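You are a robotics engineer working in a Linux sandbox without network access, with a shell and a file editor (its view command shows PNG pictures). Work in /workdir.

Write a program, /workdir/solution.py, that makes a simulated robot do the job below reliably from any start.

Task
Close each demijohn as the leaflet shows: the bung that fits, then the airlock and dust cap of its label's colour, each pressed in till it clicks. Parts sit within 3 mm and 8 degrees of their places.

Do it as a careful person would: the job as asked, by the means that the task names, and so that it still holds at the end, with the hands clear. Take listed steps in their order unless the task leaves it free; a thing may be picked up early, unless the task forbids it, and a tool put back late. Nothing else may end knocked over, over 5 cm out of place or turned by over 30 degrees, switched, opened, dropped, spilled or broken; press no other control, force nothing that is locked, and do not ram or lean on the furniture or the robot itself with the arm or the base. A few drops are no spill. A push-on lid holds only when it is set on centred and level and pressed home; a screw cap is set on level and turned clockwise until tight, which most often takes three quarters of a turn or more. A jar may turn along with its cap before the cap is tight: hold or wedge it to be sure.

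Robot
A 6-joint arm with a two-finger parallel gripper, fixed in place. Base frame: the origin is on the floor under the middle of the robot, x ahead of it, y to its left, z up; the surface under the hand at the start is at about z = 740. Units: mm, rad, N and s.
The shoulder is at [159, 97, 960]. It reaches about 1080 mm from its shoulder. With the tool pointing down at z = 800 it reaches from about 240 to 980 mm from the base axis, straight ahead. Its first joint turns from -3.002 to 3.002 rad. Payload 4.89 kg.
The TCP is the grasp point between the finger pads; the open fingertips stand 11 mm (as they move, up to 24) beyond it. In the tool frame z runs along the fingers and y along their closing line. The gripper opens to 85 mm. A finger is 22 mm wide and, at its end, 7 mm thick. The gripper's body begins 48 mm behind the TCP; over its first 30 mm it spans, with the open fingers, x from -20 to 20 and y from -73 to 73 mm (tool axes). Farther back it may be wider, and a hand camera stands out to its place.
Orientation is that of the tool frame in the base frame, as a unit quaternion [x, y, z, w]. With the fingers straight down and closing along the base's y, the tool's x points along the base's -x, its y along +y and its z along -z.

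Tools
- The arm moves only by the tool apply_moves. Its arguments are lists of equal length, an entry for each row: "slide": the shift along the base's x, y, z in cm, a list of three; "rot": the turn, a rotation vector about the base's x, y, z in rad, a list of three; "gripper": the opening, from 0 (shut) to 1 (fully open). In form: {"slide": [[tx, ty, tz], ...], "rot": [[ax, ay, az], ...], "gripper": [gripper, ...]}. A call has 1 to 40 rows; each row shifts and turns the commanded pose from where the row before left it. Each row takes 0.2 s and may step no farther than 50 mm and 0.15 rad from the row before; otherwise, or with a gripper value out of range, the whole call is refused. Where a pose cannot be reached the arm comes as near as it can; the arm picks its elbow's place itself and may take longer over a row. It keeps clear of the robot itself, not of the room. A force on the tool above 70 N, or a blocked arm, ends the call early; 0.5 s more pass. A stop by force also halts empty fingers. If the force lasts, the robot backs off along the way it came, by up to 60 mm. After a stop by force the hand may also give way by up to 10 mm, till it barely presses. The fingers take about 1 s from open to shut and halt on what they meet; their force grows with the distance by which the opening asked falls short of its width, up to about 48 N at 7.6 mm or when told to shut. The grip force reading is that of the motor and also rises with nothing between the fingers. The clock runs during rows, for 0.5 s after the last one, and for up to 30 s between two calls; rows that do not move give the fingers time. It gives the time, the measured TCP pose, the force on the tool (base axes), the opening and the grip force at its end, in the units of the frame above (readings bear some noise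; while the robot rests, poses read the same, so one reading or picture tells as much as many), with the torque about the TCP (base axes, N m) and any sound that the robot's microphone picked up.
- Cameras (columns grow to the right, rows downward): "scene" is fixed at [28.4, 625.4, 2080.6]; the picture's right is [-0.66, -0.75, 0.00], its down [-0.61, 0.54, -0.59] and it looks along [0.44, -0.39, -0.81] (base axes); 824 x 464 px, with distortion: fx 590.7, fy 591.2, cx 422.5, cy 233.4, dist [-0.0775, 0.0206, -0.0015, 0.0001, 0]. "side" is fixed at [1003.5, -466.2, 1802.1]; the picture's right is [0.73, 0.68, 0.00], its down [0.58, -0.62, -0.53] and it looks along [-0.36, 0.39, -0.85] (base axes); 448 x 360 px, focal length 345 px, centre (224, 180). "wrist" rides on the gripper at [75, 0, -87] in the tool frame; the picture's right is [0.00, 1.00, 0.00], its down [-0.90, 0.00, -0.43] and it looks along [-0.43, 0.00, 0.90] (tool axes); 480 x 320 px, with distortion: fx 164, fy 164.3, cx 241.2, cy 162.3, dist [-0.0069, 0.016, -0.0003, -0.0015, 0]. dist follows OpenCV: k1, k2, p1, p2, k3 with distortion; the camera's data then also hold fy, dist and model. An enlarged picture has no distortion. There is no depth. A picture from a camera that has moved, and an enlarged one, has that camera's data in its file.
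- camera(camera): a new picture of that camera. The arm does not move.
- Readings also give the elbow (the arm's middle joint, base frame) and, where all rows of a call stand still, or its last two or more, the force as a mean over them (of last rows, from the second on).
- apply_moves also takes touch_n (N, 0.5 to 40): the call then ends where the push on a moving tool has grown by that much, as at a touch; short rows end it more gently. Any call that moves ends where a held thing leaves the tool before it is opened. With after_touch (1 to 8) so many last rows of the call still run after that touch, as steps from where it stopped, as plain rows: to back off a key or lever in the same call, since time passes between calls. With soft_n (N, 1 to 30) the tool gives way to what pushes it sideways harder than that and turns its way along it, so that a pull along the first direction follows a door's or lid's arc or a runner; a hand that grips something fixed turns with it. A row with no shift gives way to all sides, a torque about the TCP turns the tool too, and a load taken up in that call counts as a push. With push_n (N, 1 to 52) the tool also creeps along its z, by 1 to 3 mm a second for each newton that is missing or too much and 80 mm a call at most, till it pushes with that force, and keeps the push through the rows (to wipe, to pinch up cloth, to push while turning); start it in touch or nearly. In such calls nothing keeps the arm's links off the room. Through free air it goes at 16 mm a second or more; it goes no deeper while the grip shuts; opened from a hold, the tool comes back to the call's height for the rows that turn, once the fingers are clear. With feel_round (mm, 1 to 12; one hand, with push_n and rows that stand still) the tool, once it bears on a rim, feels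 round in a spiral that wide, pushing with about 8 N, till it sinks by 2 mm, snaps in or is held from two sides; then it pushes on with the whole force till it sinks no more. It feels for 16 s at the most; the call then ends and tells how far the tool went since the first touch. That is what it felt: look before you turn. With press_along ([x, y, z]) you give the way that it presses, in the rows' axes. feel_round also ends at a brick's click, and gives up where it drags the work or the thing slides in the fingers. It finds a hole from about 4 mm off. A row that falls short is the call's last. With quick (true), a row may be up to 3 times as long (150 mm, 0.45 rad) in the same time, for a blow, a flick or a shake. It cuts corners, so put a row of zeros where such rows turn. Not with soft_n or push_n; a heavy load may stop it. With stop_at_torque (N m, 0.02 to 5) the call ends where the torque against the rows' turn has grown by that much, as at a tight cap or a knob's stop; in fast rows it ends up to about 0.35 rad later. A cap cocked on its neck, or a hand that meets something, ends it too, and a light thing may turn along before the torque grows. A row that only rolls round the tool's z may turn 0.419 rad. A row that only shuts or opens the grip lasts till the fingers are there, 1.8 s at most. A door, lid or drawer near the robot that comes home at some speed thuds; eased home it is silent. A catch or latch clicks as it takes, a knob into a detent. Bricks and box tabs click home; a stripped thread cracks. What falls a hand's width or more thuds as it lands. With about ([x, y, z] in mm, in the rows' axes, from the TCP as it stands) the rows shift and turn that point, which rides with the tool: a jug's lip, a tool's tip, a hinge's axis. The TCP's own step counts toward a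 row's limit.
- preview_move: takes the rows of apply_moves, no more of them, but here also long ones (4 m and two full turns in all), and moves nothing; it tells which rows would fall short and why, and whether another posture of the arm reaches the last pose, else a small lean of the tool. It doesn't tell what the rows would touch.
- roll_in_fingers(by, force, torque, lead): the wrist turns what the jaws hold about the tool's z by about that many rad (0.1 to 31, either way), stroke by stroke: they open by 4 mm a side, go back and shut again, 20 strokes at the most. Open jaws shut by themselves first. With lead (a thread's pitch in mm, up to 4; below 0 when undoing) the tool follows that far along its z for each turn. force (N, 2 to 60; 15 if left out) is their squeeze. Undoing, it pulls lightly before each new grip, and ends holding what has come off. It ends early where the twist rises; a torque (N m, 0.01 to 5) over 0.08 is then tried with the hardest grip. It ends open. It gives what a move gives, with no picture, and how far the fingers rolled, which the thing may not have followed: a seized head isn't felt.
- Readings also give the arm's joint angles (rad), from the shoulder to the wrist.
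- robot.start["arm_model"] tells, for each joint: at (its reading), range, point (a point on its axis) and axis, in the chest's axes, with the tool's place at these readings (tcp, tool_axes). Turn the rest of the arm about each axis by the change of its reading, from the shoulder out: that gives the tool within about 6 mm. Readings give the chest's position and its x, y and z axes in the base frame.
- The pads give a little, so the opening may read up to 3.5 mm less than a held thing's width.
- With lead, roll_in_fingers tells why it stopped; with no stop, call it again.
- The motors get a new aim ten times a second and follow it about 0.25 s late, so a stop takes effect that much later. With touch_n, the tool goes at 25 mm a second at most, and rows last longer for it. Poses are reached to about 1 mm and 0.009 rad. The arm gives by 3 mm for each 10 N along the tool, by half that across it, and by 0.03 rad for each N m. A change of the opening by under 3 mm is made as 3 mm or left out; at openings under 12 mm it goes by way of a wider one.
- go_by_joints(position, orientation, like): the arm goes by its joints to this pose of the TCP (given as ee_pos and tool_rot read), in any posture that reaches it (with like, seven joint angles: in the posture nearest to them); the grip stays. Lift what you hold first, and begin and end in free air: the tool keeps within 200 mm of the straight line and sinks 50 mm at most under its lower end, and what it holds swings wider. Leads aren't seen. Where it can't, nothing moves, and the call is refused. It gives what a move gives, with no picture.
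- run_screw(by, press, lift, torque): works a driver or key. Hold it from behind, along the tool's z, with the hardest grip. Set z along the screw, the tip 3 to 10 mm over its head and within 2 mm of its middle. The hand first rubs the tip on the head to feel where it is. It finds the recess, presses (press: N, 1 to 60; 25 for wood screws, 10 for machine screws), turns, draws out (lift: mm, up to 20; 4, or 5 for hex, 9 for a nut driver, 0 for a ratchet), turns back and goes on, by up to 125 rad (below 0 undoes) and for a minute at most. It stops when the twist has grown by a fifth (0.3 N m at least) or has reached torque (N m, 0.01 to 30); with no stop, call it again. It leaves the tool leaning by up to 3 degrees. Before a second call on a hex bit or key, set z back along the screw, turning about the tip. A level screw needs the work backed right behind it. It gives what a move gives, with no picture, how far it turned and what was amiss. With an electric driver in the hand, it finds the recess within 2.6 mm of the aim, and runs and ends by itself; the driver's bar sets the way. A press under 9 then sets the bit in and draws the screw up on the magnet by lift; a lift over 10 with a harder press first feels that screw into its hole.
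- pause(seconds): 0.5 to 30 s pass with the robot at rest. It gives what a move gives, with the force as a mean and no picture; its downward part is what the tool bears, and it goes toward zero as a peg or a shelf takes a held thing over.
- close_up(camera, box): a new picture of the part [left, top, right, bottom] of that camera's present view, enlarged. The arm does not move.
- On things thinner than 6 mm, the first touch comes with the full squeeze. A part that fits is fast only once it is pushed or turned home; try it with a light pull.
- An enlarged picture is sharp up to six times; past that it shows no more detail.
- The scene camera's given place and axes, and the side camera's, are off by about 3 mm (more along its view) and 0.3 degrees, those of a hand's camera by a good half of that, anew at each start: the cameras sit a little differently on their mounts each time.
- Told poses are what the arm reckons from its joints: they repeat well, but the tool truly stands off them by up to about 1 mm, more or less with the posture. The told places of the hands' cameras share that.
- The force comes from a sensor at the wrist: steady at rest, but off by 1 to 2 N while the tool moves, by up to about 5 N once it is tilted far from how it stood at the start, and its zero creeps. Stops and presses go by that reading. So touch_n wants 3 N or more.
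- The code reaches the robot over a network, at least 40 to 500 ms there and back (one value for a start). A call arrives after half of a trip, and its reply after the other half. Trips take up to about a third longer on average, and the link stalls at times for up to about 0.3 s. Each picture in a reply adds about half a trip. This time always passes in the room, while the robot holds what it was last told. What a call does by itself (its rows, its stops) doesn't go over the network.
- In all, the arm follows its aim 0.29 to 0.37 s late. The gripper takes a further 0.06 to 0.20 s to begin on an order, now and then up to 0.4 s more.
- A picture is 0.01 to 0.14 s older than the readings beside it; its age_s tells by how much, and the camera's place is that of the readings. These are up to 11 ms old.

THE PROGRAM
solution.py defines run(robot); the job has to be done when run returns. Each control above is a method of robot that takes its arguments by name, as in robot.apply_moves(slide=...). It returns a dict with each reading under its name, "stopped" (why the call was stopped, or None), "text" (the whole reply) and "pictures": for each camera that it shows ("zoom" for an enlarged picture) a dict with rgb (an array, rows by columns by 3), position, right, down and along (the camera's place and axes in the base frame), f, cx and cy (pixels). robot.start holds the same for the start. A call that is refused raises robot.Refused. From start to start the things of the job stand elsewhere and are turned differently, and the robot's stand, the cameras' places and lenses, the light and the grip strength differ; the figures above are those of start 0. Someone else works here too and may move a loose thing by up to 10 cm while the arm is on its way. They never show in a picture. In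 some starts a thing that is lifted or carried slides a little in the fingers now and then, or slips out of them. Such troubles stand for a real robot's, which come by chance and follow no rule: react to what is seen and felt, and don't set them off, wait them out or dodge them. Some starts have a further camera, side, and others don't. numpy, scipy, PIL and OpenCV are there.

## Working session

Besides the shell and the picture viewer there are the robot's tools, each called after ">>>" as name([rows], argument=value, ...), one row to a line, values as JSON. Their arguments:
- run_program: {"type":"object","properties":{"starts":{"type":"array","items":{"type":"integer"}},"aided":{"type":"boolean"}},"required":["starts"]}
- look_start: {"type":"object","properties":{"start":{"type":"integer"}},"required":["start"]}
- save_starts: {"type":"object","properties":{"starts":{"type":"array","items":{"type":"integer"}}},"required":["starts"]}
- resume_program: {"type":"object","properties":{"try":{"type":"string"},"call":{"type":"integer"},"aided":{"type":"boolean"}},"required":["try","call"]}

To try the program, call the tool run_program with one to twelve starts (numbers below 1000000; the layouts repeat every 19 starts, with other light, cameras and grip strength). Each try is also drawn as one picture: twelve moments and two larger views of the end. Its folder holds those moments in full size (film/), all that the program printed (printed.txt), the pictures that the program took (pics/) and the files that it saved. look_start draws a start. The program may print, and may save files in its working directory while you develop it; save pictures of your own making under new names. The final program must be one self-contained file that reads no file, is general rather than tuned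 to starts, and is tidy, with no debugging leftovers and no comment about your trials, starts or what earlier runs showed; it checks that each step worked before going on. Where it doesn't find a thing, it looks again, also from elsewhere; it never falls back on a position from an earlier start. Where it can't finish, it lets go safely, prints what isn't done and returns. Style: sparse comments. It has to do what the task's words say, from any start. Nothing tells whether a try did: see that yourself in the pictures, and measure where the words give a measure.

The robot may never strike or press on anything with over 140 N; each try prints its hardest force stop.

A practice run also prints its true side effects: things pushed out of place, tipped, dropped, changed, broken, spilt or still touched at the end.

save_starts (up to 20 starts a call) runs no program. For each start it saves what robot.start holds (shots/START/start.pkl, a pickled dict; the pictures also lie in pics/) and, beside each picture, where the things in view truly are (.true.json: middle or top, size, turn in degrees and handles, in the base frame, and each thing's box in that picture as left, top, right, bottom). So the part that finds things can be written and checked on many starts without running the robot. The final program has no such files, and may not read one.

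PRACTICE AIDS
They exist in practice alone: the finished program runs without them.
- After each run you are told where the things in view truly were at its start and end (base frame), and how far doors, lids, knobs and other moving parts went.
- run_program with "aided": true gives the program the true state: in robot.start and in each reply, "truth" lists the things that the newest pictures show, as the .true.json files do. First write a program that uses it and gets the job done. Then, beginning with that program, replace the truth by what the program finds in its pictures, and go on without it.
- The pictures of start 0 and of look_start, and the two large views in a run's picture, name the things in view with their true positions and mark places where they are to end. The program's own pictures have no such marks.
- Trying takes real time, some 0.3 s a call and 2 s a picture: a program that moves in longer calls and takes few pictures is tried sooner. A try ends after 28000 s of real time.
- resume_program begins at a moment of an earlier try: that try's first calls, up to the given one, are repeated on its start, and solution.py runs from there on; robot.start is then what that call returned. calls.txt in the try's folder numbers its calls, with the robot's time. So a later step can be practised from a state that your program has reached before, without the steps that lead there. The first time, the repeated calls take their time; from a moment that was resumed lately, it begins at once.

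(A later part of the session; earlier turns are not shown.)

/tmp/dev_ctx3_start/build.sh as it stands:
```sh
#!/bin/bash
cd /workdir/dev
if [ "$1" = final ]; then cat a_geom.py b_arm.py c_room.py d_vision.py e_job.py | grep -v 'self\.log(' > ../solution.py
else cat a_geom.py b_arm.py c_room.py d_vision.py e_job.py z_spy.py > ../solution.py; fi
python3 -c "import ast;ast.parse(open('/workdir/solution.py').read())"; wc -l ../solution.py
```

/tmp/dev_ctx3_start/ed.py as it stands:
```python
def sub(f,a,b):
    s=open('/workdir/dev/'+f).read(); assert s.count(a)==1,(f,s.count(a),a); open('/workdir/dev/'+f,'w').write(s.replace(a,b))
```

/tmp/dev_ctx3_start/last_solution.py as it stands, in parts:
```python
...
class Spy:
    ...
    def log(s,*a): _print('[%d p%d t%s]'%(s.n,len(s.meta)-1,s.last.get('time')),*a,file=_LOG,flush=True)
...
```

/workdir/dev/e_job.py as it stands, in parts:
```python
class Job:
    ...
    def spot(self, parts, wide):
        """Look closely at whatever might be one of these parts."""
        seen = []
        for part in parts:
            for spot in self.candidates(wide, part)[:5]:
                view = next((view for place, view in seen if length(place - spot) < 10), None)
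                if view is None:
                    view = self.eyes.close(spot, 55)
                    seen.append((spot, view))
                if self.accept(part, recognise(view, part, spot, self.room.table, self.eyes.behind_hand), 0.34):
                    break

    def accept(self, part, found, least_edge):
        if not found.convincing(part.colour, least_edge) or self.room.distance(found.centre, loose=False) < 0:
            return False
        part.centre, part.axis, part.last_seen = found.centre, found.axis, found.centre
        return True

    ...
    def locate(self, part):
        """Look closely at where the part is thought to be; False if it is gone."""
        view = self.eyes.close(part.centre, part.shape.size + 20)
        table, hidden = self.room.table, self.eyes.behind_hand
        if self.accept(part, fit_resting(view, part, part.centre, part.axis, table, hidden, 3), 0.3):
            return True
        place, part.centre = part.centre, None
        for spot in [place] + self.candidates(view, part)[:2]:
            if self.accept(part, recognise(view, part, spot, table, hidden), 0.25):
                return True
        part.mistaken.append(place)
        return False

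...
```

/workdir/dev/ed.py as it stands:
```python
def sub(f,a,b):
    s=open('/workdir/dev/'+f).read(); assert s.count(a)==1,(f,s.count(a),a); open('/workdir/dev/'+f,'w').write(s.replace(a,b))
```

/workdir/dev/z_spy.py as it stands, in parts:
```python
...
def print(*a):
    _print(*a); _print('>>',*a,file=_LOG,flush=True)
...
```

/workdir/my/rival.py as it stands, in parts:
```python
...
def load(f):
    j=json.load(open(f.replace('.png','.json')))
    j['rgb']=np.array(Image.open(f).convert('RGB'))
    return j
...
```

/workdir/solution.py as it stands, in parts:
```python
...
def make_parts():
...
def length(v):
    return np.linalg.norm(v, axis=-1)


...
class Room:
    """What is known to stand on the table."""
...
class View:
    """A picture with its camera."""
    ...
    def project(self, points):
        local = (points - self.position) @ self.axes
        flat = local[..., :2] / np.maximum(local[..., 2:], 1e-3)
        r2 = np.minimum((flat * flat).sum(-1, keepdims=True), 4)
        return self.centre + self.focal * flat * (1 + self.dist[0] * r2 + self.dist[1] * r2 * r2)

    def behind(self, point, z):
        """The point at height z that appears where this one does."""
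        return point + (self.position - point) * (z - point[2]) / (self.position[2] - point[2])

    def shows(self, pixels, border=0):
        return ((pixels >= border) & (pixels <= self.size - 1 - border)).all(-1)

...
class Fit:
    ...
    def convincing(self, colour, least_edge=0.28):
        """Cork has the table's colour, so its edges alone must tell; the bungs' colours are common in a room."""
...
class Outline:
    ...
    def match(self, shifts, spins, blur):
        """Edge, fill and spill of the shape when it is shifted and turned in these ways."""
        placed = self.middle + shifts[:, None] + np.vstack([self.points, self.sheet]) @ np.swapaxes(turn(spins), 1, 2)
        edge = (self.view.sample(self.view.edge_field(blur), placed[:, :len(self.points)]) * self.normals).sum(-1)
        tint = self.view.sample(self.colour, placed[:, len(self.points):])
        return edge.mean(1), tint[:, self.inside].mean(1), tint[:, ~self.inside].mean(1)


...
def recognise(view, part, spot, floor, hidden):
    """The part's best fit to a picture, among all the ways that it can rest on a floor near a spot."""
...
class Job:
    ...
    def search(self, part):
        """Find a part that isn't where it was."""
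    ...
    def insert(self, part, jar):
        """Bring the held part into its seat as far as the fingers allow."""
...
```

View /workdir/my/s239.png

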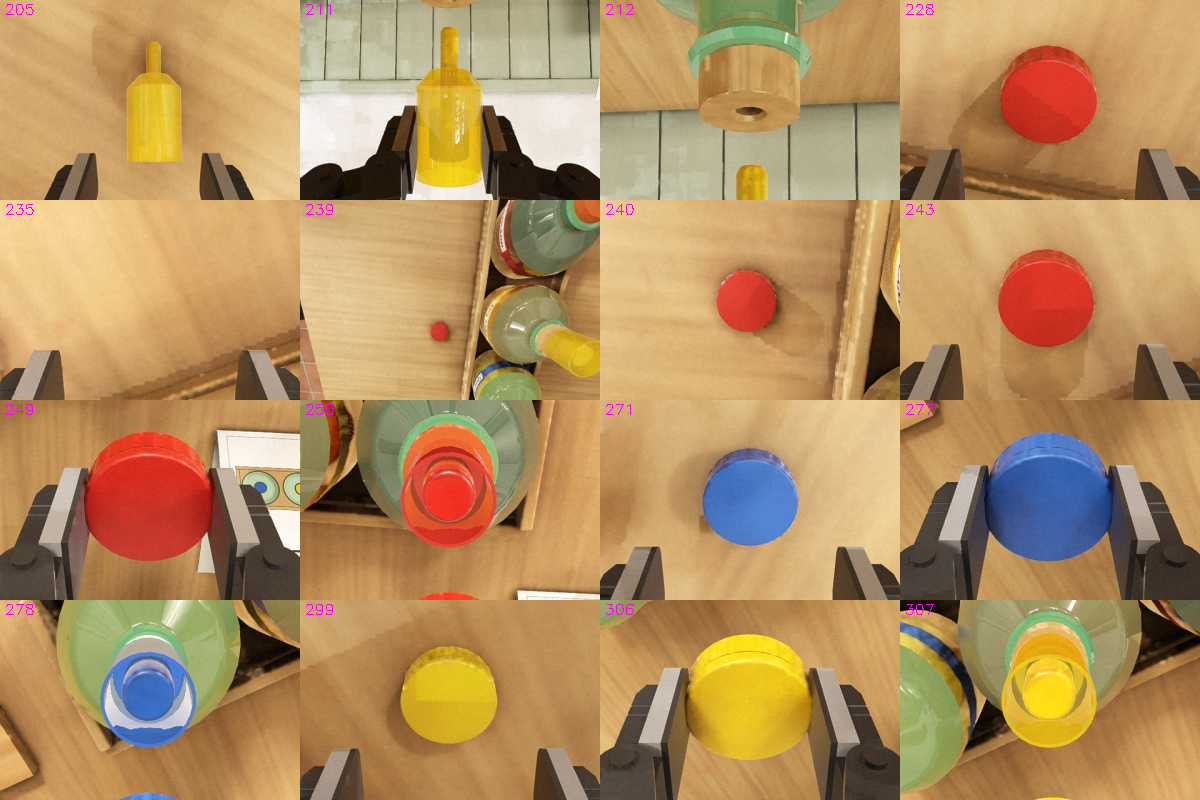

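```bash
cd /workdir; python3 - <<'E'
import cv2,numpy as np,glob
fs=[f for f in sorted(glob.glob('runs/030_start244/pics/0*_zoom.png')) if 13<=int(f[-12:-9])<=45]
ims=[]
for f in fs:
    im=cv2.imread(f); im=cv2.resize(im,(240,160),interpolation=cv2.INTER_AREA)
    cv2.putText(im,f[-12:-9],(4,14),0,0.5,(255,0,255),1); ims.append(im)
while len(ims)%5: ims.append(ims[0]*0)
cv2.imwrite('my/s244b.png',np.vstack([np.hstack(ims[i:i+5]) for i in range(0,len(ims),5)]))
E
cat dev/z_spy.py | head -90; ls runs | tail -70 | tr '\n' ' '; nproc
```

```text
import pickle, traceback, time as _time
np.set_printoptions(precision=1, suppress=True, linewidth=170)
_LOG=open('log.txt','w'); _CALLS=open('texts.txt','w'); _print=print
def print(*a):
    _print(*a); _print('>>',*a,file=_LOG,flush=True)
class Spy:
    def __init__(s,robot):
        s.robot=robot; s.start=robot.start; s.Refused=robot.Refused; s.meta=[]; s.tag=None; s.now={}; s.truth={t['name']:t for t in s.start.get('truth',[])}; s.n=0; s.last=s.start; s.job=None; s.drops={}; s.rng=np.random.default_rng(int(_time.time()))
    def log(s,*a): _print('[%d p%d t%s]'%(s.n,len(s.meta)-1,s.last.get('time')),*a,file=_LOG,flush=True)
    def __getattr__(s,name):
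        def f(**kw):
            held=s.job.held
            if DROPS and held and name=='apply_moves' and len(kw['slide'])>12 and len(kw)==3 and s.drops.get(held.name,0)<DROPS:
                s.drops[held.name]=s.drops.get(held.name,0)+1; g=kw['gripper'][0]; k=int(s.rng.integers(4,len(kw['slide'])-4))
                kw=dict(slide=kw['slide'][:k+3],rot=kw['rot'][:k+3],gripper=[g]*k+[0.65]*3); r=s.robot.apply_moves(**kw)
                r=s.robot.apply_moves(slide=[[0,0,0]],rot=[[0,0,0]],gripper=[g]); r['stopped']='forced drop'; s.log('DROP',held.name,k)
            else: r=getattr(s.robot,name)(**kw)
            s.n+=1
            if 'ee_pos' in r: s.last=r
            _print(s.n,name,{k:v for k,v in kw.items() if k not in('slide','rot','gripper')},(len(kw['slide']),np.sum(kw['slide'],0)*10,round(kw['gripper'][-1]*85,1)) if 'slide' in kw else '',' | '.join(l for l in r['text'].split('\n') if not l.startswith(('chest','elbow','joints allow','truth'))) if not r.get('pictures') else '',file=_CALLS,flush=True)
            if r.get('pictures'):
                s.now={t['name']:t for t in r.get('truth',[])}
                for n,t in s.now.items():
                    old=s.truth.get(n)
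                    if old and t['centre'][2]<775 and old['centre'][2]<775 and np.linalg.norm(np.subtract(t['centre'],old['centre']))>5: s.log('TRUE MOVE',n,old['centre'],t['centre'],t['tilt'])
                s.truth.update(s.now)
                pic=list(r['pictures'].values())[0]
                s.meta.append(dict(call=s.n,tag=s.tag,truth=s.now,p=s.last['ee_pos'],quat=s.last['tool_rot'],gap=s.last['finger_gap'],err=s.job.eyes.error.copy(),table=s.job.room.table,pic={**pic,'rgb':cv2.imencode('.png',pic['rgb'])[1]}))
            if r.get('heard') or (r['stopped'] and 'as much as was asked' not in r['stopped']): s.log('HEARD',r.get('heard'),'STOP',r['stopped'],'gap',r.get('finger_gap'),'at',r.get('ee_pos'),'F',r.get('force'))
            return r
        return f
def truth_pose(t):
    y,k=np.radians(t['yaw']),np.radians(t['tilt'])
    return np.array(t['centre']),np.array([np.sin(y)*np.sin(k),-np.cos(y)*np.sin(k),np.cos(k)])
_fit=fit
def fit(*a,**k):
    f=_fit(*a,**k); FITS.append(f); return f
FITS=[]
def fs(f): return 'e%.2f f%.2f s%.2f x%.2f'%(f.edge,f.fill,f.spill,f.echo)
_Job=Job
class Job(_Job):
    def __init__(self,robot):
        spy=Spy(robot); spy.job=self; super().__init__(spy); self.log=spy.log; JOBS.append(self)
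    def err(self,part,c,a):
        t=self.robot.now.get(part.name)
        if not t: return ''
        tc,ta=truth_pose(t); return 'ERR %s %.1fdeg'%(c-tc,np.degrees(np.arccos(np.clip(ta@a,-1,1))) if t['tilt']>60 or t['tilt']<1 else abs(np.degrees(np.arccos(min(a[2],1)))-t['tilt']))
    def measure_necks(self,m,a):
        self.robot.tag=('neck',m,a); super().measure_necks(m,a); self.log('necks',[s[2] for s in self.sightings],[j.lip.radius.item() for j in self.room.jars])
    def calibrate(self,table=None):
        super().calibrate(table); self.log('calibrated',self.eyes.error,'table %.1f'%self.room.table,'crate',self.room.crate[0],'pitch',np.linalg.norm(np.diff([j.rim for j in self.room.jars],axis=0),axis=1))
    def survey(self,v):
        self.robot.tag=('wide',); super().survey(v); self.log('survey',[j.colour for j in self.room.jars],'block',self.room.block,'leaflet',self.room.leaflet,'missing',[p.name for p in self.parts if p.centre is None])
    def spot(self,parts,wide):
        self.robot.tag=('far',); super().spot(parts,wide); self.robot.tag=('wide',)
    def is_bare(self,spot):
        self.robot.tag=('bare',spot); r=super().is_bare(spot); self.log('bare',spot,r); return r
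    def accept(self,part,f,*a):
        r=super().accept(part,f,*a); self.log('accept' if r else 'reject',part.name,fs(f),f.centre,f.axis,self.err(part,f.centre,f.axis)); return r
    def search(self,part):
        self.robot.tag=('wide',); self.log('SEARCH',part.name,part.last_seen); super().search(part)
    def locate(self,part):
        self.robot.tag=('locate',part.name,part.centre,part.axis); return super().locate(part)
    def pick(self,part,jar=None):
        r=super().pick(part,jar); self.log('picked',part.name,'straight',r,'hold',self.hold.centre,self.hold.axis,'gap',self.arm.gap,self.arm.squeeze); return r
    def draw_out(self,part):
        self.log('DRAW OUT',part.name,part.centre,part.axis); super().draw_out(part); self.log('drawn to',part.centre)
    def look_afresh(self,place):
        self.robot.tag=('wide',); self.log('AFRESH',place); super().look_afresh(place)
    def put_down(self):
        self.log('put down',self.held.name); super().put_down()
    def measure_hold(self):
        h,part,arm=self.hold,self.held,self.arm; c,a=h.centre,h.axis; self.robot.tag=('hold',part.name,c,a); n=len(FITS)
        try: return super().measure_hold()
        finally: self.log('hold',part.name,[fs(f) for f in FITS[n:]],'moved',h.centre-c,'turned %.1f'%np.degrees(np.arccos(min(a@h.axis,1))),'gap',arm.gap,arm.squeeze,self.err(part,arm.p+arm.R@h.centre,arm.R@h.axis))
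    def measure_mouth(self,jar):
        self.robot.tag=('mouth',jar.fitted[-1].name if jar.fitted else jar.lip.radius.item(),jar.rim+jar.stack*UP)
        try: m=super().measure_mouth(jar); self.log('mouth off',m-jar.rim-jar.stack*UP); return m+MISS*heading(RANDOM.uniform(0,6.3))
        finally: self.log('mouth',fs(FITS[-1]),self.err(jar.fitted[-1],FITS[-1].centre,UP) if jar.fitted else '')
JOBS=[]; MISS=0.0; DROPS=0
_run=run
def run(robot):
    try: _run(robot)
    except Exception: print(traceback.format_exc())
    finally:
        spy=JOBS[0].robot; pickle.dump(spy.meta,open('meta.pkl','wb')); print('calls',spy.n,'pics',len(spy.meta),'cpu %.0f'%_time.process_time())
020_start22 020_start31 021_start113 021_start114 021_start119 021_start120 021_start126 021_start128 021_start129 021_start131 021_start136 021_start141 021_start149 021_start156 022_start119 022_start131 023_start200 023_start201 023_start202 023_start203 023_start204 023_start205 023_start206 023_start207 023_start208 023_start209 023_start210 023_start211 024_start12 024_start16 024_start2 024_start9 025_start212 025_start213 025_start214 025_start215 025_start216 025_start217 025_start218 025_start219 025_start220 025_start221 025_start222 025_start223 027_start214 028_start214 029_start224 029_start225 029_start226 029_start227 029_start228 029_start229 029_start230 029_start231 029_start232 029_start233 029_start234 029_start235 030_start236 030_start237 030_start238 030_start239 030_start240 030_start241 030_start242 030_start243 030_start244 030_start245 030_start246 030_start247 2
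```

View /workdir/my/s244b.png

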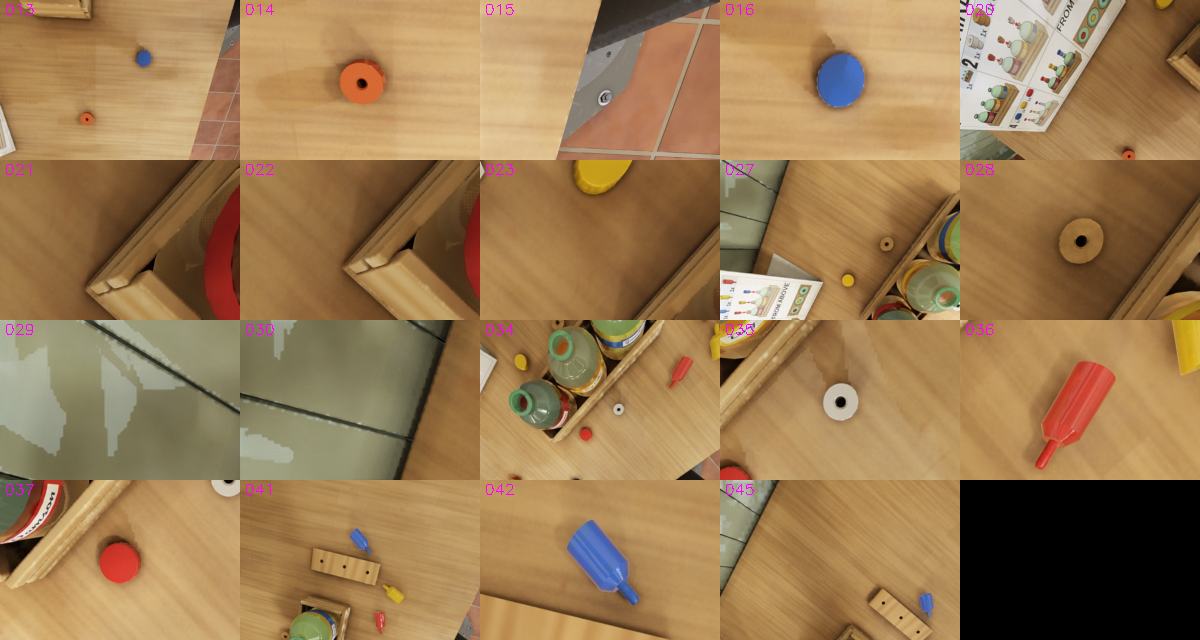

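```bash
cd /workdir; cp solution.py dev/final_030.py; cat > my/rival2.py <<'E'
import sys,json,glob,re,pickle,cv2,numpy as np
from PIL import Image
sys.path.insert(0,'/workdir/dev')
import final_030 as S
parts={p.name:p for p in S.make_parts()}
none=lambda pts: np.zeros(len(pts),bool)
def twin(n): return n.replace('airlock','X').replace('dust cap','airlock').replace('X','dust cap')
def report(tag,v,n,spot,table,seen):
    for p in parts.values(): p.last_seen=spot if seen else None
    a=S.recognise(v,parts[n],spot,table,none)
    parts[twin(n)].last_seen=spot
    b=S.recognise(v,parts[twin(n)],spot,table,none)
    px=v.project(a.centre); scale=v.focal[0]/S.length(v.position-a.centre)
    inside=min(px.min(),(v.size-px).min())/scale
    print(f"{tag} {n:16s} own e{a.edge:.2f} sc{a.score:.2f} az{a.axis[2]:.0f} rival sc{b.score:.2f} diff{b.score-a.score:+.2f} apart{S.length(v.behind(b.centre,a.centre[2])-a.centre):.0f} inside{inside:.0f}",flush=True)
if sys.argv[1]=='244':
    for k in ('023','062','066','074','077'):
        f=f'runs/030_start244/pics/{k}_zoom.png'; j=json.load(open(f.replace('.png','.json'))); j['rgb']=np.array(Image.open(f).convert('RGB'))
        for spot in ([863,112,755.],[860,120,755.]):
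            report(k,S.View(j),'yellow airlock',np.array(spot),740.,k!='023')
else:
  for run in sys.argv[1:]:
    M=pickle.load(open(f'{run}/meta.pkl','rb'))
    for l in open(f'{run}/log.txt'):
        m=re.match(r'\[\d+ p(\d+) .*?\] accept (\w+ (?:airlock|dust cap)) e(\S+) .*?\[(.*?)\] \[(.*?)\]',l)
        if not m: continue
        rec=M[int(m[1])]; axis=np.array(m[5].split(),float)
        odd=float(m[3])<0.5 or ('airlock' in m[2])==(abs(axis[2])>0.7) or axis[2]<-0.7
        if not odd: continue
        v=S.View({**rec['pic'],'rgb':cv2.imdecode(rec['pic']['rgb'],1)}); v.position-=S.Rotation.from_quat(rec['quat']).as_matrix()@rec['err']
        report(f"{run[-12:]} p{m[1]} {rec['tag'][0]} loge{m[3]} az{axis[2]:.0f}",v,m[2],np.array(m[4].split(),float),rec['table'],True)
E
python3 my/rival2.py 244; cat runs/02[359]_*/log.txt | grep -E "accept \w+ (airlock|dust)" | grep -oE " e0\.[0-9]" | sort | uniq -c
(python3 my/rival2.py runs/023_* runs/021_* > my/r1.txt 2>&1 &) ; timeout 500 python3 my/rival2.py runs/025_* runs/029_* > my/r2.txt 2>&1; wc -l my/r1.txt my/r2.txt
```

```text
023 yellow airlock   own e0.48 sc0.95 az-1 rival sc1.04 diff+0.09 apart8 inside-14
023 yellow airlock   own e0.48 sc0.94 az-1 rival sc1.05 diff+0.11 apart8 inside-14
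062 yellow airlock   own e0.45 sc0.95 az1 rival sc1.19 diff+0.23 apart1 inside57
062 yellow airlock   own e0.45 sc0.95 az1 rival sc1.19 diff+0.23 apart1 inside57
066 yellow airlock   own e0.27 sc0.67 az-1 rival sc1.15 diff+0.49 apart1 inside46
066 yellow airlock   own e0.27 sc0.68 az-1 rival sc1.16 diff+0.48 apart1 inside46
074 yellow airlock   own e0.45 sc0.95 az1 rival sc1.18 diff+0.23 apart1 inside58
074 yellow airlock   own e0.45 sc0.95 az1 rival sc1.18 diff+0.23 apart1 inside58
077 yellow airlock   own e0.26 sc0.68 az-1 rival sc1.15 diff+0.47 apart1 inside49
077 yellow airlock   own e0.31 sc0.58 az1 rival sc1.15 diff+0.57 apart10 inside40
     11  e0.3
    128  e0.4
    143  e0.5
    184  e0.6
     57  e0.7
  105 my/r1.txt
  101 my/r2.txt
  206 total
```

```bash
cd /workdir; pgrep -fa rival2; wc -l my/r1.txt my/r2.txt; md5sum solution.py dev/final_030.py; python3 - <<'E'
import re
rows=[]
for f in ('my/r1.txt','my/r2.txt'):
    for l in open(f):
        m=re.search(r'diff(\S+) apart(\S+) inside(\S+)',l)
        if m: rows.append((float(m[1]),float(m[2]),float(m[3]),l.rstrip()))
        else: print('??',l.rstrip())
print('largest diffs'); [print(r[3]) for r in sorted(rows,key=lambda r:-r[0])[:14]]
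print('least inside'); [print(r[3]) for r in sorted(rows,key=lambda r:r[2])[:14]]
E
```

```text
  131 my/r1.txt
  101 my/r2.txt
  232 total
1a622663a4e4dd7717ebf8e9e436098f  solution.py
1a622663a4e4dd7717ebf8e9e436098f  dev/final_030.py
largest diffs
023_start201 p52 far loge0.67 az-1 yellow dust cap  own e0.67 sc1.09 az-1 rival sc1.13 diff+0.03 apart2 inside61
023_start211 p13 far loge0.40 az0 red airlock      own e0.40 sc0.75 az0 rival sc0.76 diff+0.01 apart7 inside43
029_start226 p18 far loge0.48 az0 red airlock      own e0.00 sc0.00 az1 rival sc0.00 diff+0.00 apart0 inside-403
025_start213 p65 far loge0.63 az-1 blue dust cap    own e0.63 sc1.10 az-1 rival sc1.08 diff-0.02 apart5 inside65
021_start119 p58 far loge0.68 az-1 yellow dust cap  own e0.68 sc1.12 az-1 rival sc1.07 diff-0.06 apart0 inside59
029_start226 p49 far loge0.41 az0 red airlock      own e0.41 sc0.82 az0 rival sc0.76 diff-0.06 apart14 inside54
023_start207 p22 far loge0.43 az0 blue airlock     own e0.43 sc0.88 az0 rival sc0.81 diff-0.07 apart14 inside41
025_start213 p74 far loge0.63 az-1 blue dust cap    own e0.63 sc1.07 az-1 rival sc1.00 diff-0.07 apart6 inside64
025_start216 p21 far loge0.44 az0 red airlock      own e0.44 sc0.88 az0 rival sc0.81 diff-0.07 apart17 inside72
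029_start226 p67 far loge0.65 az-1 blue dust cap    own e0.65 sc1.12 az-1 rival sc1.05 diff-0.08 apart1 inside61
029_start232 p54 far loge0.43 az0 red airlock      own e0.43 sc0.82 az0 rival sc0.72 diff-0.09 apart21 inside60
021_start119 p61 far loge0.62 az-1 yellow dust cap  own e0.62 sc1.06 az-1 rival sc0.95 diff-0.10 apart7 inside60
029_start231 p44 far loge0.47 az0 yellow airlock   own e0.47 sc0.89 az0 rival sc0.78 diff-0.10 apart12 inside59
025_start222 p52 far loge0.62 az-1 yellow dust cap  own e0.62 sc1.04 az-1 rival sc0.93 diff-0.11 apart6 inside64
least inside
029_start226 p18 far loge0.48 az0 red airlock      own e0.00 sc0.00 az1 rival sc0.00 diff+0.00 apart0 inside-403
023_start201 p53 locate loge0.62 az-1 yellow dust cap  own e0.62 sc1.05 az-1 rival sc0.68 diff-0.37 apart0 inside38
021_start119 p82 locate loge0.47 az0 yellow dust cap  own e0.47 sc0.97 az0 rival sc0.45 diff-0.52 apart3 inside38
021_start119 p116 locate loge0.47 az0 yellow dust cap  own e0.47 sc0.95 az0 rival sc0.39 diff-0.56 apart4 inside38
025_start213 p69 locate loge0.46 az0 blue dust cap    own e0.50 sc0.96 az0 rival sc0.44 diff-0.52 apart2 inside38
025_start213 p72 locate loge0.47 az0 blue dust cap    own e0.55 sc1.00 az0 rival sc0.32 diff-0.68 apart6 inside38
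023_start201 p56 locate loge0.43 az0 yellow dust cap  own e0.52 sc0.97 az0 rival sc0.41 diff-0.56 apart1 inside39
021_start119 p62 locate loge0.59 az-1 yellow dust cap  own e0.59 sc1.02 az-1 rival sc0.42 diff-0.59 apart19 inside39
021_start119 p65 locate loge0.61 az-1 yellow dust cap  own e0.61 sc1.02 az-1 rival sc0.52 diff-0.50 apart11 inside39
021_start119 p67 locate loge0.51 az0 yellow dust cap  own e0.51 sc0.96 az0 rival sc0.42 diff-0.54 apart2 inside39
021_start119 p68 locate loge0.46 az0 yellow dust cap  own e0.46 sc0.95 az0 rival sc0.50 diff-0.46 apart27 inside39
021_start119 p70 locate loge0.47 az0 yellow dust cap  own e0.47 sc0.95 az0 rival sc0.38 diff-0.57 apart12 inside39
021_start119 p74 locate loge0.47 az0 yellow dust cap  own e0.47 sc0.95 az0 rival sc0.52 diff-0.43 apart27 inside39
021_start119 p76 locate loge0.47 az0 yellow dust cap  own e0.47 sc0.95 az0 rival sc0.48 diff-0.47 apart4 inside39
```

```bash
cd /workdir/dev; pkill -f rival2.py; python3 - <<'E'
from ed import sub
sub('e_job.py','''                if self.accept(part, recognise(view, part, spot, self.room.table, self.eyes.behind_hand), 0.34):
                    break
''','''                if self.identify(part, view, spot, 0.34):
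                    break

    def identify(self, part, view, spot, least_edge):
        """Accept the part at a spot, unless the picture cuts it off or another of its colour fits there better."""
        table, hidden = self.room.table, self.eyes.behind_hand
        found = recognise(view, part, spot, table, hidden)
        if not found.convincing(part.colour, least_edge) or not view.shows(view.project(found.centre), 30):
            return False
        for other in self.parts:
            if other is not part and other.colour == part.colour and not other.inserted:
                rival = recognise(view, other, spot, table, hidden)
                apart = length(view.behind(rival.centre, found.centre[2]) - found.centre)
                if apart < 25 and rival.score > found.score + 0.13:
                    return False
        return self.accept(part, found, least_edge)
''')
sub('e_job.py','''            if self.accept(part, recognise(view, part, spot, table, hidden), 0.25):
''','''            if self.identify(part, view, spot, 0.25):
''')
E
./build.sh final; python3 lint.py; diff final_030.py ../solution.py; cd ..; python3 - <<'E'
import json,types,numpy as np
from PIL import Image
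import solution as S
def view(k):
    f=f'runs/030_start244/pics/{k}_zoom.png'; j=json.load(open(f.replace('.png','.json'))); j['rgb']=np.array(Image.open(f).convert('RGB')); return S.View(j)
for k,name,spot,seen in [('023','yellow airlock',[863,112,755],0),('062','yellow airlock',[863,112,755],1),('066','yellow airlock',[863,112,755],1),
                    ('062','yellow dust cap',[863,112,755],0),('184','yellow airlock',[509,-271,755],1),('028','cork bung',[827,-33,770],0),('036','red airlock',[517,-167,755],0)]:
    job=S.Job.__new__(S.Job); job.parts=S.make_parts(); job.room=S.Room(job.parts,np.array([0,0,960.])); job.eyes=types.SimpleNamespace(behind_hand=lambda p:np.zeros(len(p),bool))
    part=next(p for p in job.parts if p.name==name); spot=np.array(spot,float); part.last_seen=spot if seen else None
    print(k,name,job.identify(part,view(k),spot,0.25),part.centre)
E
rm -rf __pycache__; md5sum solution.py
```

```text
1661 ../solution.py
unused []
1251c1251
<                 if self.accept(part, recognise(view, part, spot, self.room.table, self.eyes.behind_hand), 0.34):
---
>                 if self.identify(part, view, spot, 0.34):
1253a1254,1267
>     def identify(self, part, view, spot, least_edge):
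>         """Accept the part at a spot, unless the picture cuts it off or another of its colour fits there better."""
>         table, hidden = self.room.table, self.eyes.behind_hand
>         found = recognise(view, part, spot, table, hidden)
>         if not found.convincing(part.colour, least_edge) or not view.shows(view.project(found.centre), 30):
>             return False
>         for other in self.parts:
>             if other is not part and other.colour == part.colour and not other.inserted:
>                 rival = recognise(view, other, spot, table, hidden)
>                 apart = length(view.behind(rival.centre, found.centre[2]) - found.centre)
>                 if apart < 25 and rival.score > found.score + 0.13:
>                     return False
>         return self.accept(part, found, least_edge)
> 
1300c1314
<             if self.accept(part, recognise(view, part, spot, table, hidden), 0.25):
---
>             if self.identify(part, view, spot, 0.25):
023 yellow airlock False None
062 yellow airlock False None
066 yellow airlock False None
062 yellow dust cap True [862.77121451 109.15926745 748.44282799]
184 yellow airlock True [ 509.04616275 -274.05497958  756.87490036]
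028 cork bung True [824.61386577 -35.59509998 755.55873737]
036 red airlock True [ 514.94475809 -170.72103796  756.18790393]
077a1cdf2a7b1861679794d229974bac  solution.py
```

>>> run_program(starts=[248,249,250,251,252,253,254,260,261,262,263,264])

```text
start 248: the program ran to its end; ended at 685 s after 265 calls; force stops 0; side effects: none; picture: runs/031_start248/film.png
truly, at the start (base frame, mm): rubber bung middle [516.0, 341.0, 755.0], turned 110.0 degrees; cork bung middle [529.0, 196.0, 755.0], turned -169.0 degrees; silicone bung middle [675.0, 366.0, 755.0], turned 9.0 degrees; red airlock middle [879.0, -19.0, 756.0], turned -70.0 degrees; yellow airlock middle [920.0, -147.0, 756.0], turned 166.0 degrees; blue airlock middle [535.0, -42.0, 756.0], turned 167.0 degrees; red dust cap middle [612.0, 352.0, 747.0], turned 180.0 degrees; yellow dust cap middle [742.0, 466.0, 747.0], turned -163.0 degrees; blue dust cap middle [584.0, 87.0, 747.0], turned 111.0 degrees; demijohn carrier middle [745.0, 100.0, 838.0], turned -90.0 degrees
truly, at the end (base frame, mm): rubber bung middle [745.0, 225.0, 936.0], turned 102.0 degrees; cork bung middle [745.0, 100.0, 936.0], turned -179.0 degrees; silicone bung middle [745.0, -25.0, 936.0], turned -46.0 degrees; red airlock middle [745.0, 225.0, 966.0], turned 90.0 degrees; yellow airlock middle [745.0, 100.0, 966.0], turned 94.0 degrees; blue airlock middle [745.0, -25.0, 966.0], turned 78.0 degrees; red dust cap middle [745.0, 225.0, 999.0], turned -170.0 degrees; yellow dust cap middle [745.0, 100.0, 999.0], turned 117.0 degrees; blue dust cap middle [745.0, -25.0, 999.0], turned 102.0 degrees; demijohn carrier middle [745.0, 100.0, 838.0], turned -90.0 degrees
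all three demijohns are closed

start 249: the program ran to its end; ended at 629 s after 258 calls; force stops 0; side effects: none; picture: runs/031_start249/film.png
truly, at the start (base frame, mm): rubber bung middle [625.0, 501.0, 755.0], turned 24.0 degrees; cork bung middle [819.0, 88.0, 755.0], turned -78.0 degrees; silicone bung middle [529.0, 280.0, 755.0], turned -51.0 degrees; red airlock middle [559.0, -35.0, 756.0], turned 6.0 degrees; yellow airlock middle [497.0, -224.0, 756.0], turned 12.0 degrees; blue airlock middle [525.0, 71.0, 756.0], turned -43.0 degrees; red dust cap middle [711.0, 547.0, 747.0], turned 96.0 degrees; yellow dust cap middle [810.0, 221.0, 747.0], turned 102.0 degrees; blue dust cap middle [521.0, 187.0, 747.0], turned 80.0 degrees; demijohn carrier middle [695.0, 100.0, 838.0], turned -90.0 degrees
truly, at the end (base frame, mm): rubber bung middle [695.0, 225.0, 936.0], turned 6.0 degrees; cork bung middle [695.0, 100.0, 936.0], turned -49.0 degrees; silicone bung middle [695.0, -25.0, 936.0], turned -79.0 degrees; red airlock middle [695.0, 225.0, 966.0], turned 93.0 degrees; yellow airlock middle [695.0, 100.0, 966.0], turned 91.0 degrees; blue airlock middle [695.0, -25.0, 966.0], turned 78.0 degrees; red dust cap middle [695.0, 225.0, 999.0], turned 76.0 degrees; yellow dust cap middle [695.0, 100.0, 999.0], turned 61.0 degrees; blue dust cap middle [695.0, -25.0, 999.0], turned 50.0 degrees; demijohn carrier middle [695.0, 100.0, 838.0], turned -90.0 degrees
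all three demijohns are closed

start 250: the program ran to its end; ended at 774 s after 308 calls; force stops 0; side effects: none; picture: runs/031_start250/film.png
truly, at the start (base frame, mm): rubber bung middle [663.0, 319.0, 755.0], turned -75.0 degrees; cork bung middle [558.0, 337.0, 755.0], turned -177.0 degrees; silicone bung middle [591.0, 126.0, 755.0], turned -101.0 degrees; red airlock middle [878.0, -173.0, 756.0], turned -166.0 degrees; yellow airlock middle [733.0, -408.0, 756.0], turned -178.0 degrees; blue airlock middle [462.0, -308.0, 756.0], turned 86.0 degrees; red dust cap middle [516.0, 171.0, 747.0], turned 75.0 degrees; yellow dust cap middle [711.0, 450.0, 747.0], turned -21.0 degrees; blue dust cap middle [792.0, 283.0, 747.0], turned -41.0 degrees; airlock block middle [638.0, -293.0, 752.0], turned -94.0 degrees
truly, at the end (base frame, mm): rubber bung middle [695.0, 125.0, 936.0], turned -96.0 degrees; cork bung middle [695.0, 0.0, 936.0], turned 153.0 degrees; silicone bung middle [695.0, -125.0, 936.0], turned -141.0 degrees; red airlock middle [695.0, 125.0, 966.0], turned 84.0 degrees; yellow airlock middle [695.0, 0.0, 966.0], turned 88.0 degrees; blue airlock middle [695.0, -125.0, 966.0], turned -149.0 degrees; red dust cap middle [695.0, 125.0, 999.0], turned 75.0 degrees; yellow dust cap middle [695.0, 0.0, 999.0], turned -52.0 degrees; blue dust cap middle [695.0, -125.0, 999.0], turned -154.0 degrees; demijohn carrier middle [695.0, 0.0, 838.0], turned -90.0 degrees
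silicone bung: the move was stopped (stopped in row 7: the held thing left the tool; the commanded pose is now the measured one)
yellow airlock: the move was stopped (stopped in row 37: the held thing left the tool; the commanded pose is now the measured one)
yellow dust cap: the move was stopped (stopped in row 22: the held thing left the tool; the commanded pose is now the measured one)
all three demijohns are closed

start 251: the program ran to its end; ended at 810 s after 338 calls; force stops 0; side effects: none; picture: runs/031_start251/film.png
truly, at the start (base frame, mm): rubber bung middle [348.0, 369.0, 755.0], turned 53.0 degrees; cork bung middle [327.0, 768.0, 755.0], turned -49.0 degrees; silicone bung middle [571.0, 528.0, 755.0], turned -45.0 degrees; red airlock middle [540.0, 115.0, 756.0], turned -55.0 degrees; yellow airlock middle [711.0, 414.0, 756.0], turned 25.0 degrees; blue airlock middle [450.0, 296.0, 756.0], turned -160.0 degrees; red dust cap middle [268.0, 312.0, 747.0], turned 176.0 degrees; yellow dust cap middle [295.0, 640.0, 747.0], turned -92.0 degrees; blue dust cap middle [155.0, 752.0, 747.0], turned 104.0 degrees; airlock block middle [689.0, 180.0, 752.0], turned -45.0 degrees; demijohn carrier middle [492.0, 421.0, 838.0], turned -45.0 degrees
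truly, at the end (base frame, mm): rubber bung middle [403.0, 509.0, 936.0], turned 66.0 degrees; cork bung middle [492.0, 421.0, 936.0], turned -77.0 degrees; silicone bung middle [580.0, 332.0, 936.0], turned -33.0 degrees; red airlock middle [403.0, 509.0, 966.0], turned 136.0 degrees; yellow airlock middle [492.0, 421.0, 966.0], turned 133.0 degrees; blue airlock middle [580.0, 332.0, 966.0], turned -166.0 degrees; red dust cap middle [403.0, 509.0, 999.0], turned 176.0 degrees; yellow dust cap middle [492.0, 421.0, 999.0], turned -112.0 degrees; blue dust cap middle [580.0, 332.0, 999.0], turned 54.0 degrees; demijohn carrier middle [492.0, 421.0, 838.0], turned -45.0 degrees
blue airlock: the move was stopped (stopped in row 4: the held thing left the tool; the commanded pose is now the measured one)
blue airlock: the move was stopped (stopped in row 28: the held thing left the tool; the commanded pose is now the measured one)
all three demijohns are closed

start 252: the program ran to its end; ended at 724 s after 281 calls; force stops 0; side effects: none; picture: runs/031_start252/film.png
truly, at the start (base frame, mm): rubber bung middle [428.0, -225.0, 755.0], turned -8.0 degrees; cork bung middle [652.0, -353.0, 755.0], turned 84.0 degrees; silicone bung middle [236.0, -479.0, 755.0], turned 53.0 degrees; red airlock middle [112.0, -659.0, 756.0], turned -93.0 degrees; yellow airlock middle [509.0, -752.0, 756.0], turned -85.0 degrees; blue airlock middle [177.0, -585.0, 756.0], turned 74.0 degrees; red dust cap middle [761.0, -498.0, 747.0], turned 104.0 degrees; yellow dust cap middle [450.0, -444.0, 747.0], turned 128.0 degrees; blue dust cap middle [600.0, -632.0, 747.0], turned -81.0 degrees
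truly, at the end (base frame, mm): rubber bung middle [474.0, -580.0, 936.0], turned -31.0 degrees; cork bung middle [386.0, -668.0, 936.0], turned 53.0 degrees; silicone bung middle [297.0, -756.0, 936.0], turned 64.0 degrees; red airlock middle [474.0, -580.0, 966.0], turned 21.0 degrees; yellow airlock middle [386.0, -668.0, 966.0], turned 10.0 degrees; blue airlock middle [297.0, -756.0, 966.0], turned 10.0 degrees; red dust cap middle [474.0, -580.0, 999.0], turned 74.0 degrees; yellow dust cap middle [386.0, -668.0, 999.0], turned 138.0 degrees; blue dust cap middle [297.0, -756.0, 999.0], turned -52.0 degrees; demijohn carrier middle [386.0, -668.0, 838.0], turned -135.0 degrees
all three demijohns are closed

start 253: the program ran to its end; ended at 871 s after 308 calls; force stops 0; side effects: none; picture: runs/031_start253/film.png
truly, at the start (base frame, mm): rubber bung middle [607.0, -6.0, 755.0], turned 43.0 degrees; cork bung middle [799.0, 344.0, 755.0], turned -161.0 degrees; silicone bung middle [820.0, 271.0, 755.0], turned 64.0 degrees; red airlock middle [932.0, -205.0, 756.0], turned -38.0 degrees; yellow airlock middle [563.0, -97.0, 756.0], turned 174.0 degrees; blue airlock middle [949.0, -348.0, 756.0], turned 90.0 degrees; red dust cap middle [620.0, 77.0, 747.0], turned -90.0 degrees; yellow dust cap middle [921.0, 34.0, 747.0], turned 11.0 degrees; blue dust cap middle [604.0, 278.0, 747.0], turned 144.0 degrees
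truly, at the end (base frame, mm): rubber bung middle [795.0, 125.0, 936.0], turned 13.0 degrees; cork bung middle [795.0, 0.0, 936.0], turned 170.0 degrees; silicone bung middle [795.0, -125.0, 936.0], turned 17.0 degrees; red airlock middle [795.0, 125.0, 966.0], turned 154.0 degrees; yellow airlock middle [795.0, 0.0, 966.0], turned 72.0 degrees; blue airlock middle [795.0, -125.0, 966.0], turned 143.0 degrees; red dust cap middle [795.0, 125.0, 999.0], turned -80.0 degrees; yellow dust cap middle [795.0, 0.0, 999.0], turned 82.0 degrees; blue dust cap middle [795.0, -125.0, 999.0], turned 114.0 degrees; demijohn carrier middle [795.0, 0.0, 838.0], turned -90.0 degrees
yellow airlock: the move was stopped (stopped in row 5: the held thing left the tool; the commanded pose is now the measured one)
all three demijohns are closed

start 254: the program ran to its end; ended at 734 s after 305 calls; force stops 0; side effects: none; picture: runs/031_start254/film.png
truly, at the start (base frame, mm): rubber bung middle [534.0, 395.0, 755.0], turned 134.0 degrees; cork bung middle [642.0, 151.0, 755.0], turned 129.0 degrees; silicone bung middle [651.0, 72.0, 755.0], turned -55.0 degrees; red airlock middle [608.0, -322.0, 756.0], turned -94.0 degrees; yellow airlock middle [646.0, -235.0, 756.0], turned 74.0 degrees; blue airlock middle [798.0, -419.0, 756.0], turned 92.0 degrees; red dust cap middle [634.0, 262.0, 747.0], turned -5.0 degrees; yellow dust cap middle [736.0, 338.0, 747.0], turned 86.0 degrees; blue dust cap middle [872.0, 236.0, 747.0], turned -4.0 degrees
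truly, at the end (base frame, mm): rubber bung middle [795.0, 125.0, 936.0], turned 108.0 degrees; cork bung middle [795.0, 0.0, 936.0], turned 98.0 degrees; silicone bung middle [795.0, -125.0, 936.0], turned -47.0 degrees; red airlock middle [795.0, 125.0, 966.0], turned 52.0 degrees; yellow airlock middle [795.0, 0.0, 966.0], turned 123.0 degrees; blue airlock middle [795.0, -125.0, 966.0], turned 70.0 degrees; red dust cap middle [795.0, 125.0, 999.0], turned -16.0 degrees; yellow dust cap middle [795.0, 0.0, 999.0], turned 56.0 degrees; blue dust cap middle [795.0, -125.0, 999.0], turned 57.0 degrees; demijohn carrier middle [795.0, 0.0, 838.0], turned -90.0 degrees
red airlock: the move was stopped (stopped in row 8: the held thing left the tool; the commanded pose is now the measured one)
yellow airlock: the move was stopped (stopped in row 4: the held thing left the tool; the commanded pose is now the measured one)
all three demijohns are closed

start 260: the program ran to its end; ended at 707 s after 287 calls; force stops 0; side effects: none; picture: runs/031_start260/film.png
truly, at the start (base frame, mm): rubber bung middle [774.0, -319.0, 755.0], turned -127.0 degrees; cork bung middle [627.0, -250.0, 755.0], turned 5.0 degrees; silicone bung middle [739.0, -380.0, 755.0], turned -4.0 degrees; red airlock middle [172.0, -772.0, 756.0], turned -99.0 degrees; yellow airlock middle [257.0, -849.0, 756.0], turned -63.0 degrees; blue airlock middle [387.0, -445.0, 756.0], turned -15.0 degrees; red dust cap middle [732.0, -110.0, 747.0], turned 168.0 degrees; yellow dust cap middle [916.0, -217.0, 747.0], turned 50.0 degrees; blue dust cap middle [567.0, -323.0, 747.0], turned -38.0 degrees; demijohn carrier middle [527.0, -527.0, 838.0], turned -135.0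 degrees; airlock block middle [287.0, -725.0, 752.0], turned -135.0 degrees
truly, at the end (base frame, mm): rubber bung middle [615.0, -438.0, 936.0], turned -153.0 degrees; cork bung middle [527.0, -527.0, 936.0], turned 107.0 degrees; silicone bung middle [439.0, -615.0, 936.0], turned -13.0 degrees; red airlock middle [615.0, -438.0, 966.0], turned 39.0 degrees; yellow airlock middle [527.0, -527.0, 966.0], turned 23.0 degrees; blue airlock middle [439.0, -615.0, 966.0], turned 27.0 degrees; red dust cap middle [615.0, -438.0, 999.0], turned 138.0 degrees; yellow dust cap middle [527.0, -527.0, 999.0], turned 10.0 degrees; blue dust cap middle [439.0, -615.0, 999.0], turned -78.0 degrees; demijohn carrier middle [527.0, -527.0, 838.0], turned -135.0 degrees
cork bung: the move was stopped (stopped in row 8: the held thing left the tool; the commanded pose is now the measured one)
all three demijohns are closed

start 261: the program ran to its end; ended at 675 s after 284 calls; force stops 0; side effects: none; picture: runs/031_start261/film.png
truly, at the start (base frame, mm): rubber bung middle [544.0, -672.0, 755.0], turned -20.0 degrees; cork bung middle [672.0, -353.0, 755.0], turned -142.0 degrees; silicone bung middle [596.0, -225.0, 755.0], turned 50.0 degrees; red airlock middle [469.0, -903.0, 756.0], turned 162.0 degrees; yellow airlock middle [275.0, -557.0, 756.0], turned -45.0 degrees; blue airlock middle [150.0, -849.0, 756.0], turned -134.0 degrees; red dust cap middle [646.0, -559.0, 747.0], turned -126.0 degrees; yellow dust cap middle [345.0, -485.0, 747.0], turned -47.0 degrees; blue dust cap middle [433.0, -422.0, 747.0], turned -3.0 degrees
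truly, at the end (base frame, mm): rubber bung middle [545.0, -509.0, 936.0], turned 40.0 degrees; cork bung middle [456.0, -597.0, 936.0], turned -178.0 degrees; silicone bung middle [368.0, -686.0, 936.0], turned 11.0 degrees; red airlock middle [545.0, -509.0, 966.0], turned 34.0 degrees; yellow airlock middle [456.0, -597.0, 966.0], turned 21.0 degrees; blue airlock middle [368.0, -686.0, 966.0], turned 10.0 degrees; red dust cap middle [545.0, -509.0, 999.0], turned 74.0 degrees; yellow dust cap middle [456.0, -597.0, 999.0], turned -46.0 degrees; blue dust cap middle [368.0, -686.0, 999.0], turned -13.0 degrees; demijohn carrier middle [456.0, -597.0, 838.0], turned -135.0 degrees
all three demijohns are closed

start 262: the program ran to its end; ended at 722 s after 302 calls; force stops 0; side effects: none; picture: runs/031_start262/film.png
truly, at the start (base frame, mm): rubber bung middle [939.0, -159.0, 755.0], turned 32.0 degrees; cork bung middle [916.0, -318.0, 755.0], turned -85.0 degrees; silicone bung middle [559.0, -282.0, 755.0], turned -77.0 degrees; red airlock middle [469.0, -371.0, 756.0], turned -32.0 degrees; yellow airlock middle [676.0, -686.0, 756.0], turned -55.0 degrees; blue airlock middle [675.0, -576.0, 756.0], turned 170.0 degrees; red dust cap middle [723.0, -45.0, 747.0], turned -75.0 degrees; yellow dust cap middle [956.0, -270.0, 747.0], turned -140.0 degrees; blue dust cap middle [946.0, -81.0, 747.0], turned -45.0 degrees; demijohn carrier middle [668.0, -385.0, 838.0], turned -135.0 degrees
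truly, at the end (base frame, mm): rubber bung middle [757.0, -297.0, 936.0], turned 54.0 degrees; cork bung middle [668.0, -385.0, 936.0], turned -148.0 degrees; silicone bung middle [580.0, -474.0, 936.0], turned -102.0 degrees; red airlock middle [757.0, -297.0, 966.0], turned 60.0 degrees; yellow airlock middle [668.0, -385.0, 966.0], turned 44.0 degrees; blue airlock middle [580.0, -474.0, 966.0], turned 24.0 degrees; red dust cap middle [757.0, -297.0, 999.0], turned -85.0 degrees; yellow dust cap middle [668.0, -385.0, 999.0], turned 140.0 degrees; blue dust cap middle [580.0, -474.0, 999.0], turned -85.0 degrees; demijohn carrier middle [668.0, -385.0, 838.0], turned -135.0 degrees
silicone bung: the move was stopped (stopped in row 23: the held thing left the tool; the commanded pose is now the measured one)
all three demijohns are closed

start 263: the program ran to its end; ended at 757 s after 284 calls; force stops 0; side effects: none; picture: runs/031_start263/film.png
truly, at the start (base frame, mm): rubber bung middle [646.0, 450.0, 755.0], turned -18.0 degrees; cork bung middle [827.0, -33.0, 755.0], turned 13.0 degrees; silicone bung middle [563.0, -1.0, 755.0], turned 138.0 degrees; red airlock middle [517.0, -167.0, 756.0], turned 19.0 degrees; yellow airlock middle [509.0, -271.0, 756.0], turned -115.0 degrees; blue airlock middle [629.0, -382.0, 756.0], turned 56.0 degrees; red dust cap middle [580.0, 124.0, 747.0], turned 145.0 degrees; yellow dust cap middle [863.0, 112.0, 747.0], turned 13.0 degrees; blue dust cap middle [485.0, 277.0, 747.0], turned -102.0 degrees; demijohn carrier middle [695.0, 0.0, 838.0], turned -90.0 degrees
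truly, at the end (base frame, mm): rubber bung middle [695.0, 125.0, 936.0], turned -15.0 degrees; cork bung middle [695.0, 0.0, 936.0], turned 45.0 degrees; silicone bung middle [695.0, -125.0, 936.0], turned 138.0 degrees; red airlock middle [695.0, 125.0, 966.0], turned 92.0 degrees; yellow airlock middle [695.0, 0.0, 966.0], turned 81.0 degrees; blue airlock middle [695.0, -125.0, 966.0], turned 71.0 degrees; red dust cap middle [695.0, 125.0, 999.0], turned 146.0 degrees; yellow dust cap middle [695.0, 0.0, 999.0], turned 53.0 degrees; blue dust cap middle [695.0, -125.0, 999.0], turned -151.0 degrees; demijohn carrier middle [695.0, 0.0, 838.0], turned -90.0 degrees
rubber bung: the fingers did not get hold of it
all three demijohns are closed

start 264: the program ran to its end; ended at 792 s after 317 calls; force stops 0; side effects: none; picture: runs/031_start264/film.png
truly, at the start (base frame, mm): rubber bung middle [618.0, 3.0, 755.0], turned 42.0 degrees; cork bung middle [783.0, 306.0, 755.0], turned -82.0 degrees; silicone bung middle [624.0, 78.0, 755.0], turned 97.0 degrees; red airlock middle [931.0, -55.0, 756.0], turned -140.0 degrees; yellow airlock middle [675.0, -171.0, 756.0], turned 43.0 degrees; blue airlock middle [653.0, -83.0, 756.0], turned 0.0 degrees; red dust cap middle [647.0, 226.0, 747.0], turned -21.0 degrees; yellow dust cap middle [813.0, 400.0, 747.0], turned 98.0 degrees; blue dust cap middle [912.0, 75.0, 747.0], turned 162.0 degrees
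truly, at the end (base frame, mm): rubber bung middle [795.0, 175.0, 936.0], turned 109.0 degrees; cork bung middle [795.0, 50.0, 936.0], turned -84.0 degrees; silicone bung middle [795.0, -75.0, 936.0], turned 88.0 degrees; red airlock middle [795.0, 175.0, 966.0], turned 103.0 degrees; yellow airlock middle [795.0, 50.0, 966.0], turned -19.0 degrees; blue airlock middle [795.0, -75.0, 966.0], turned 63.0 degrees; red dust cap middle [795.0, 175.0, 999.0], turned 9.0 degrees; yellow dust cap middle [795.0, 50.0, 999.0], turned 48.0 degrees; blue dust cap middle [795.0, -75.0, 999.0], turned 42.0 degrees; demijohn carrier middle [795.0, 50.0, 838.0], turned -90.0 degrees
yellow airlock: the move was stopped (stopped in row 35: the held thing left the tool; the commanded pose is now the measured one)
all three demijohns are closed
```

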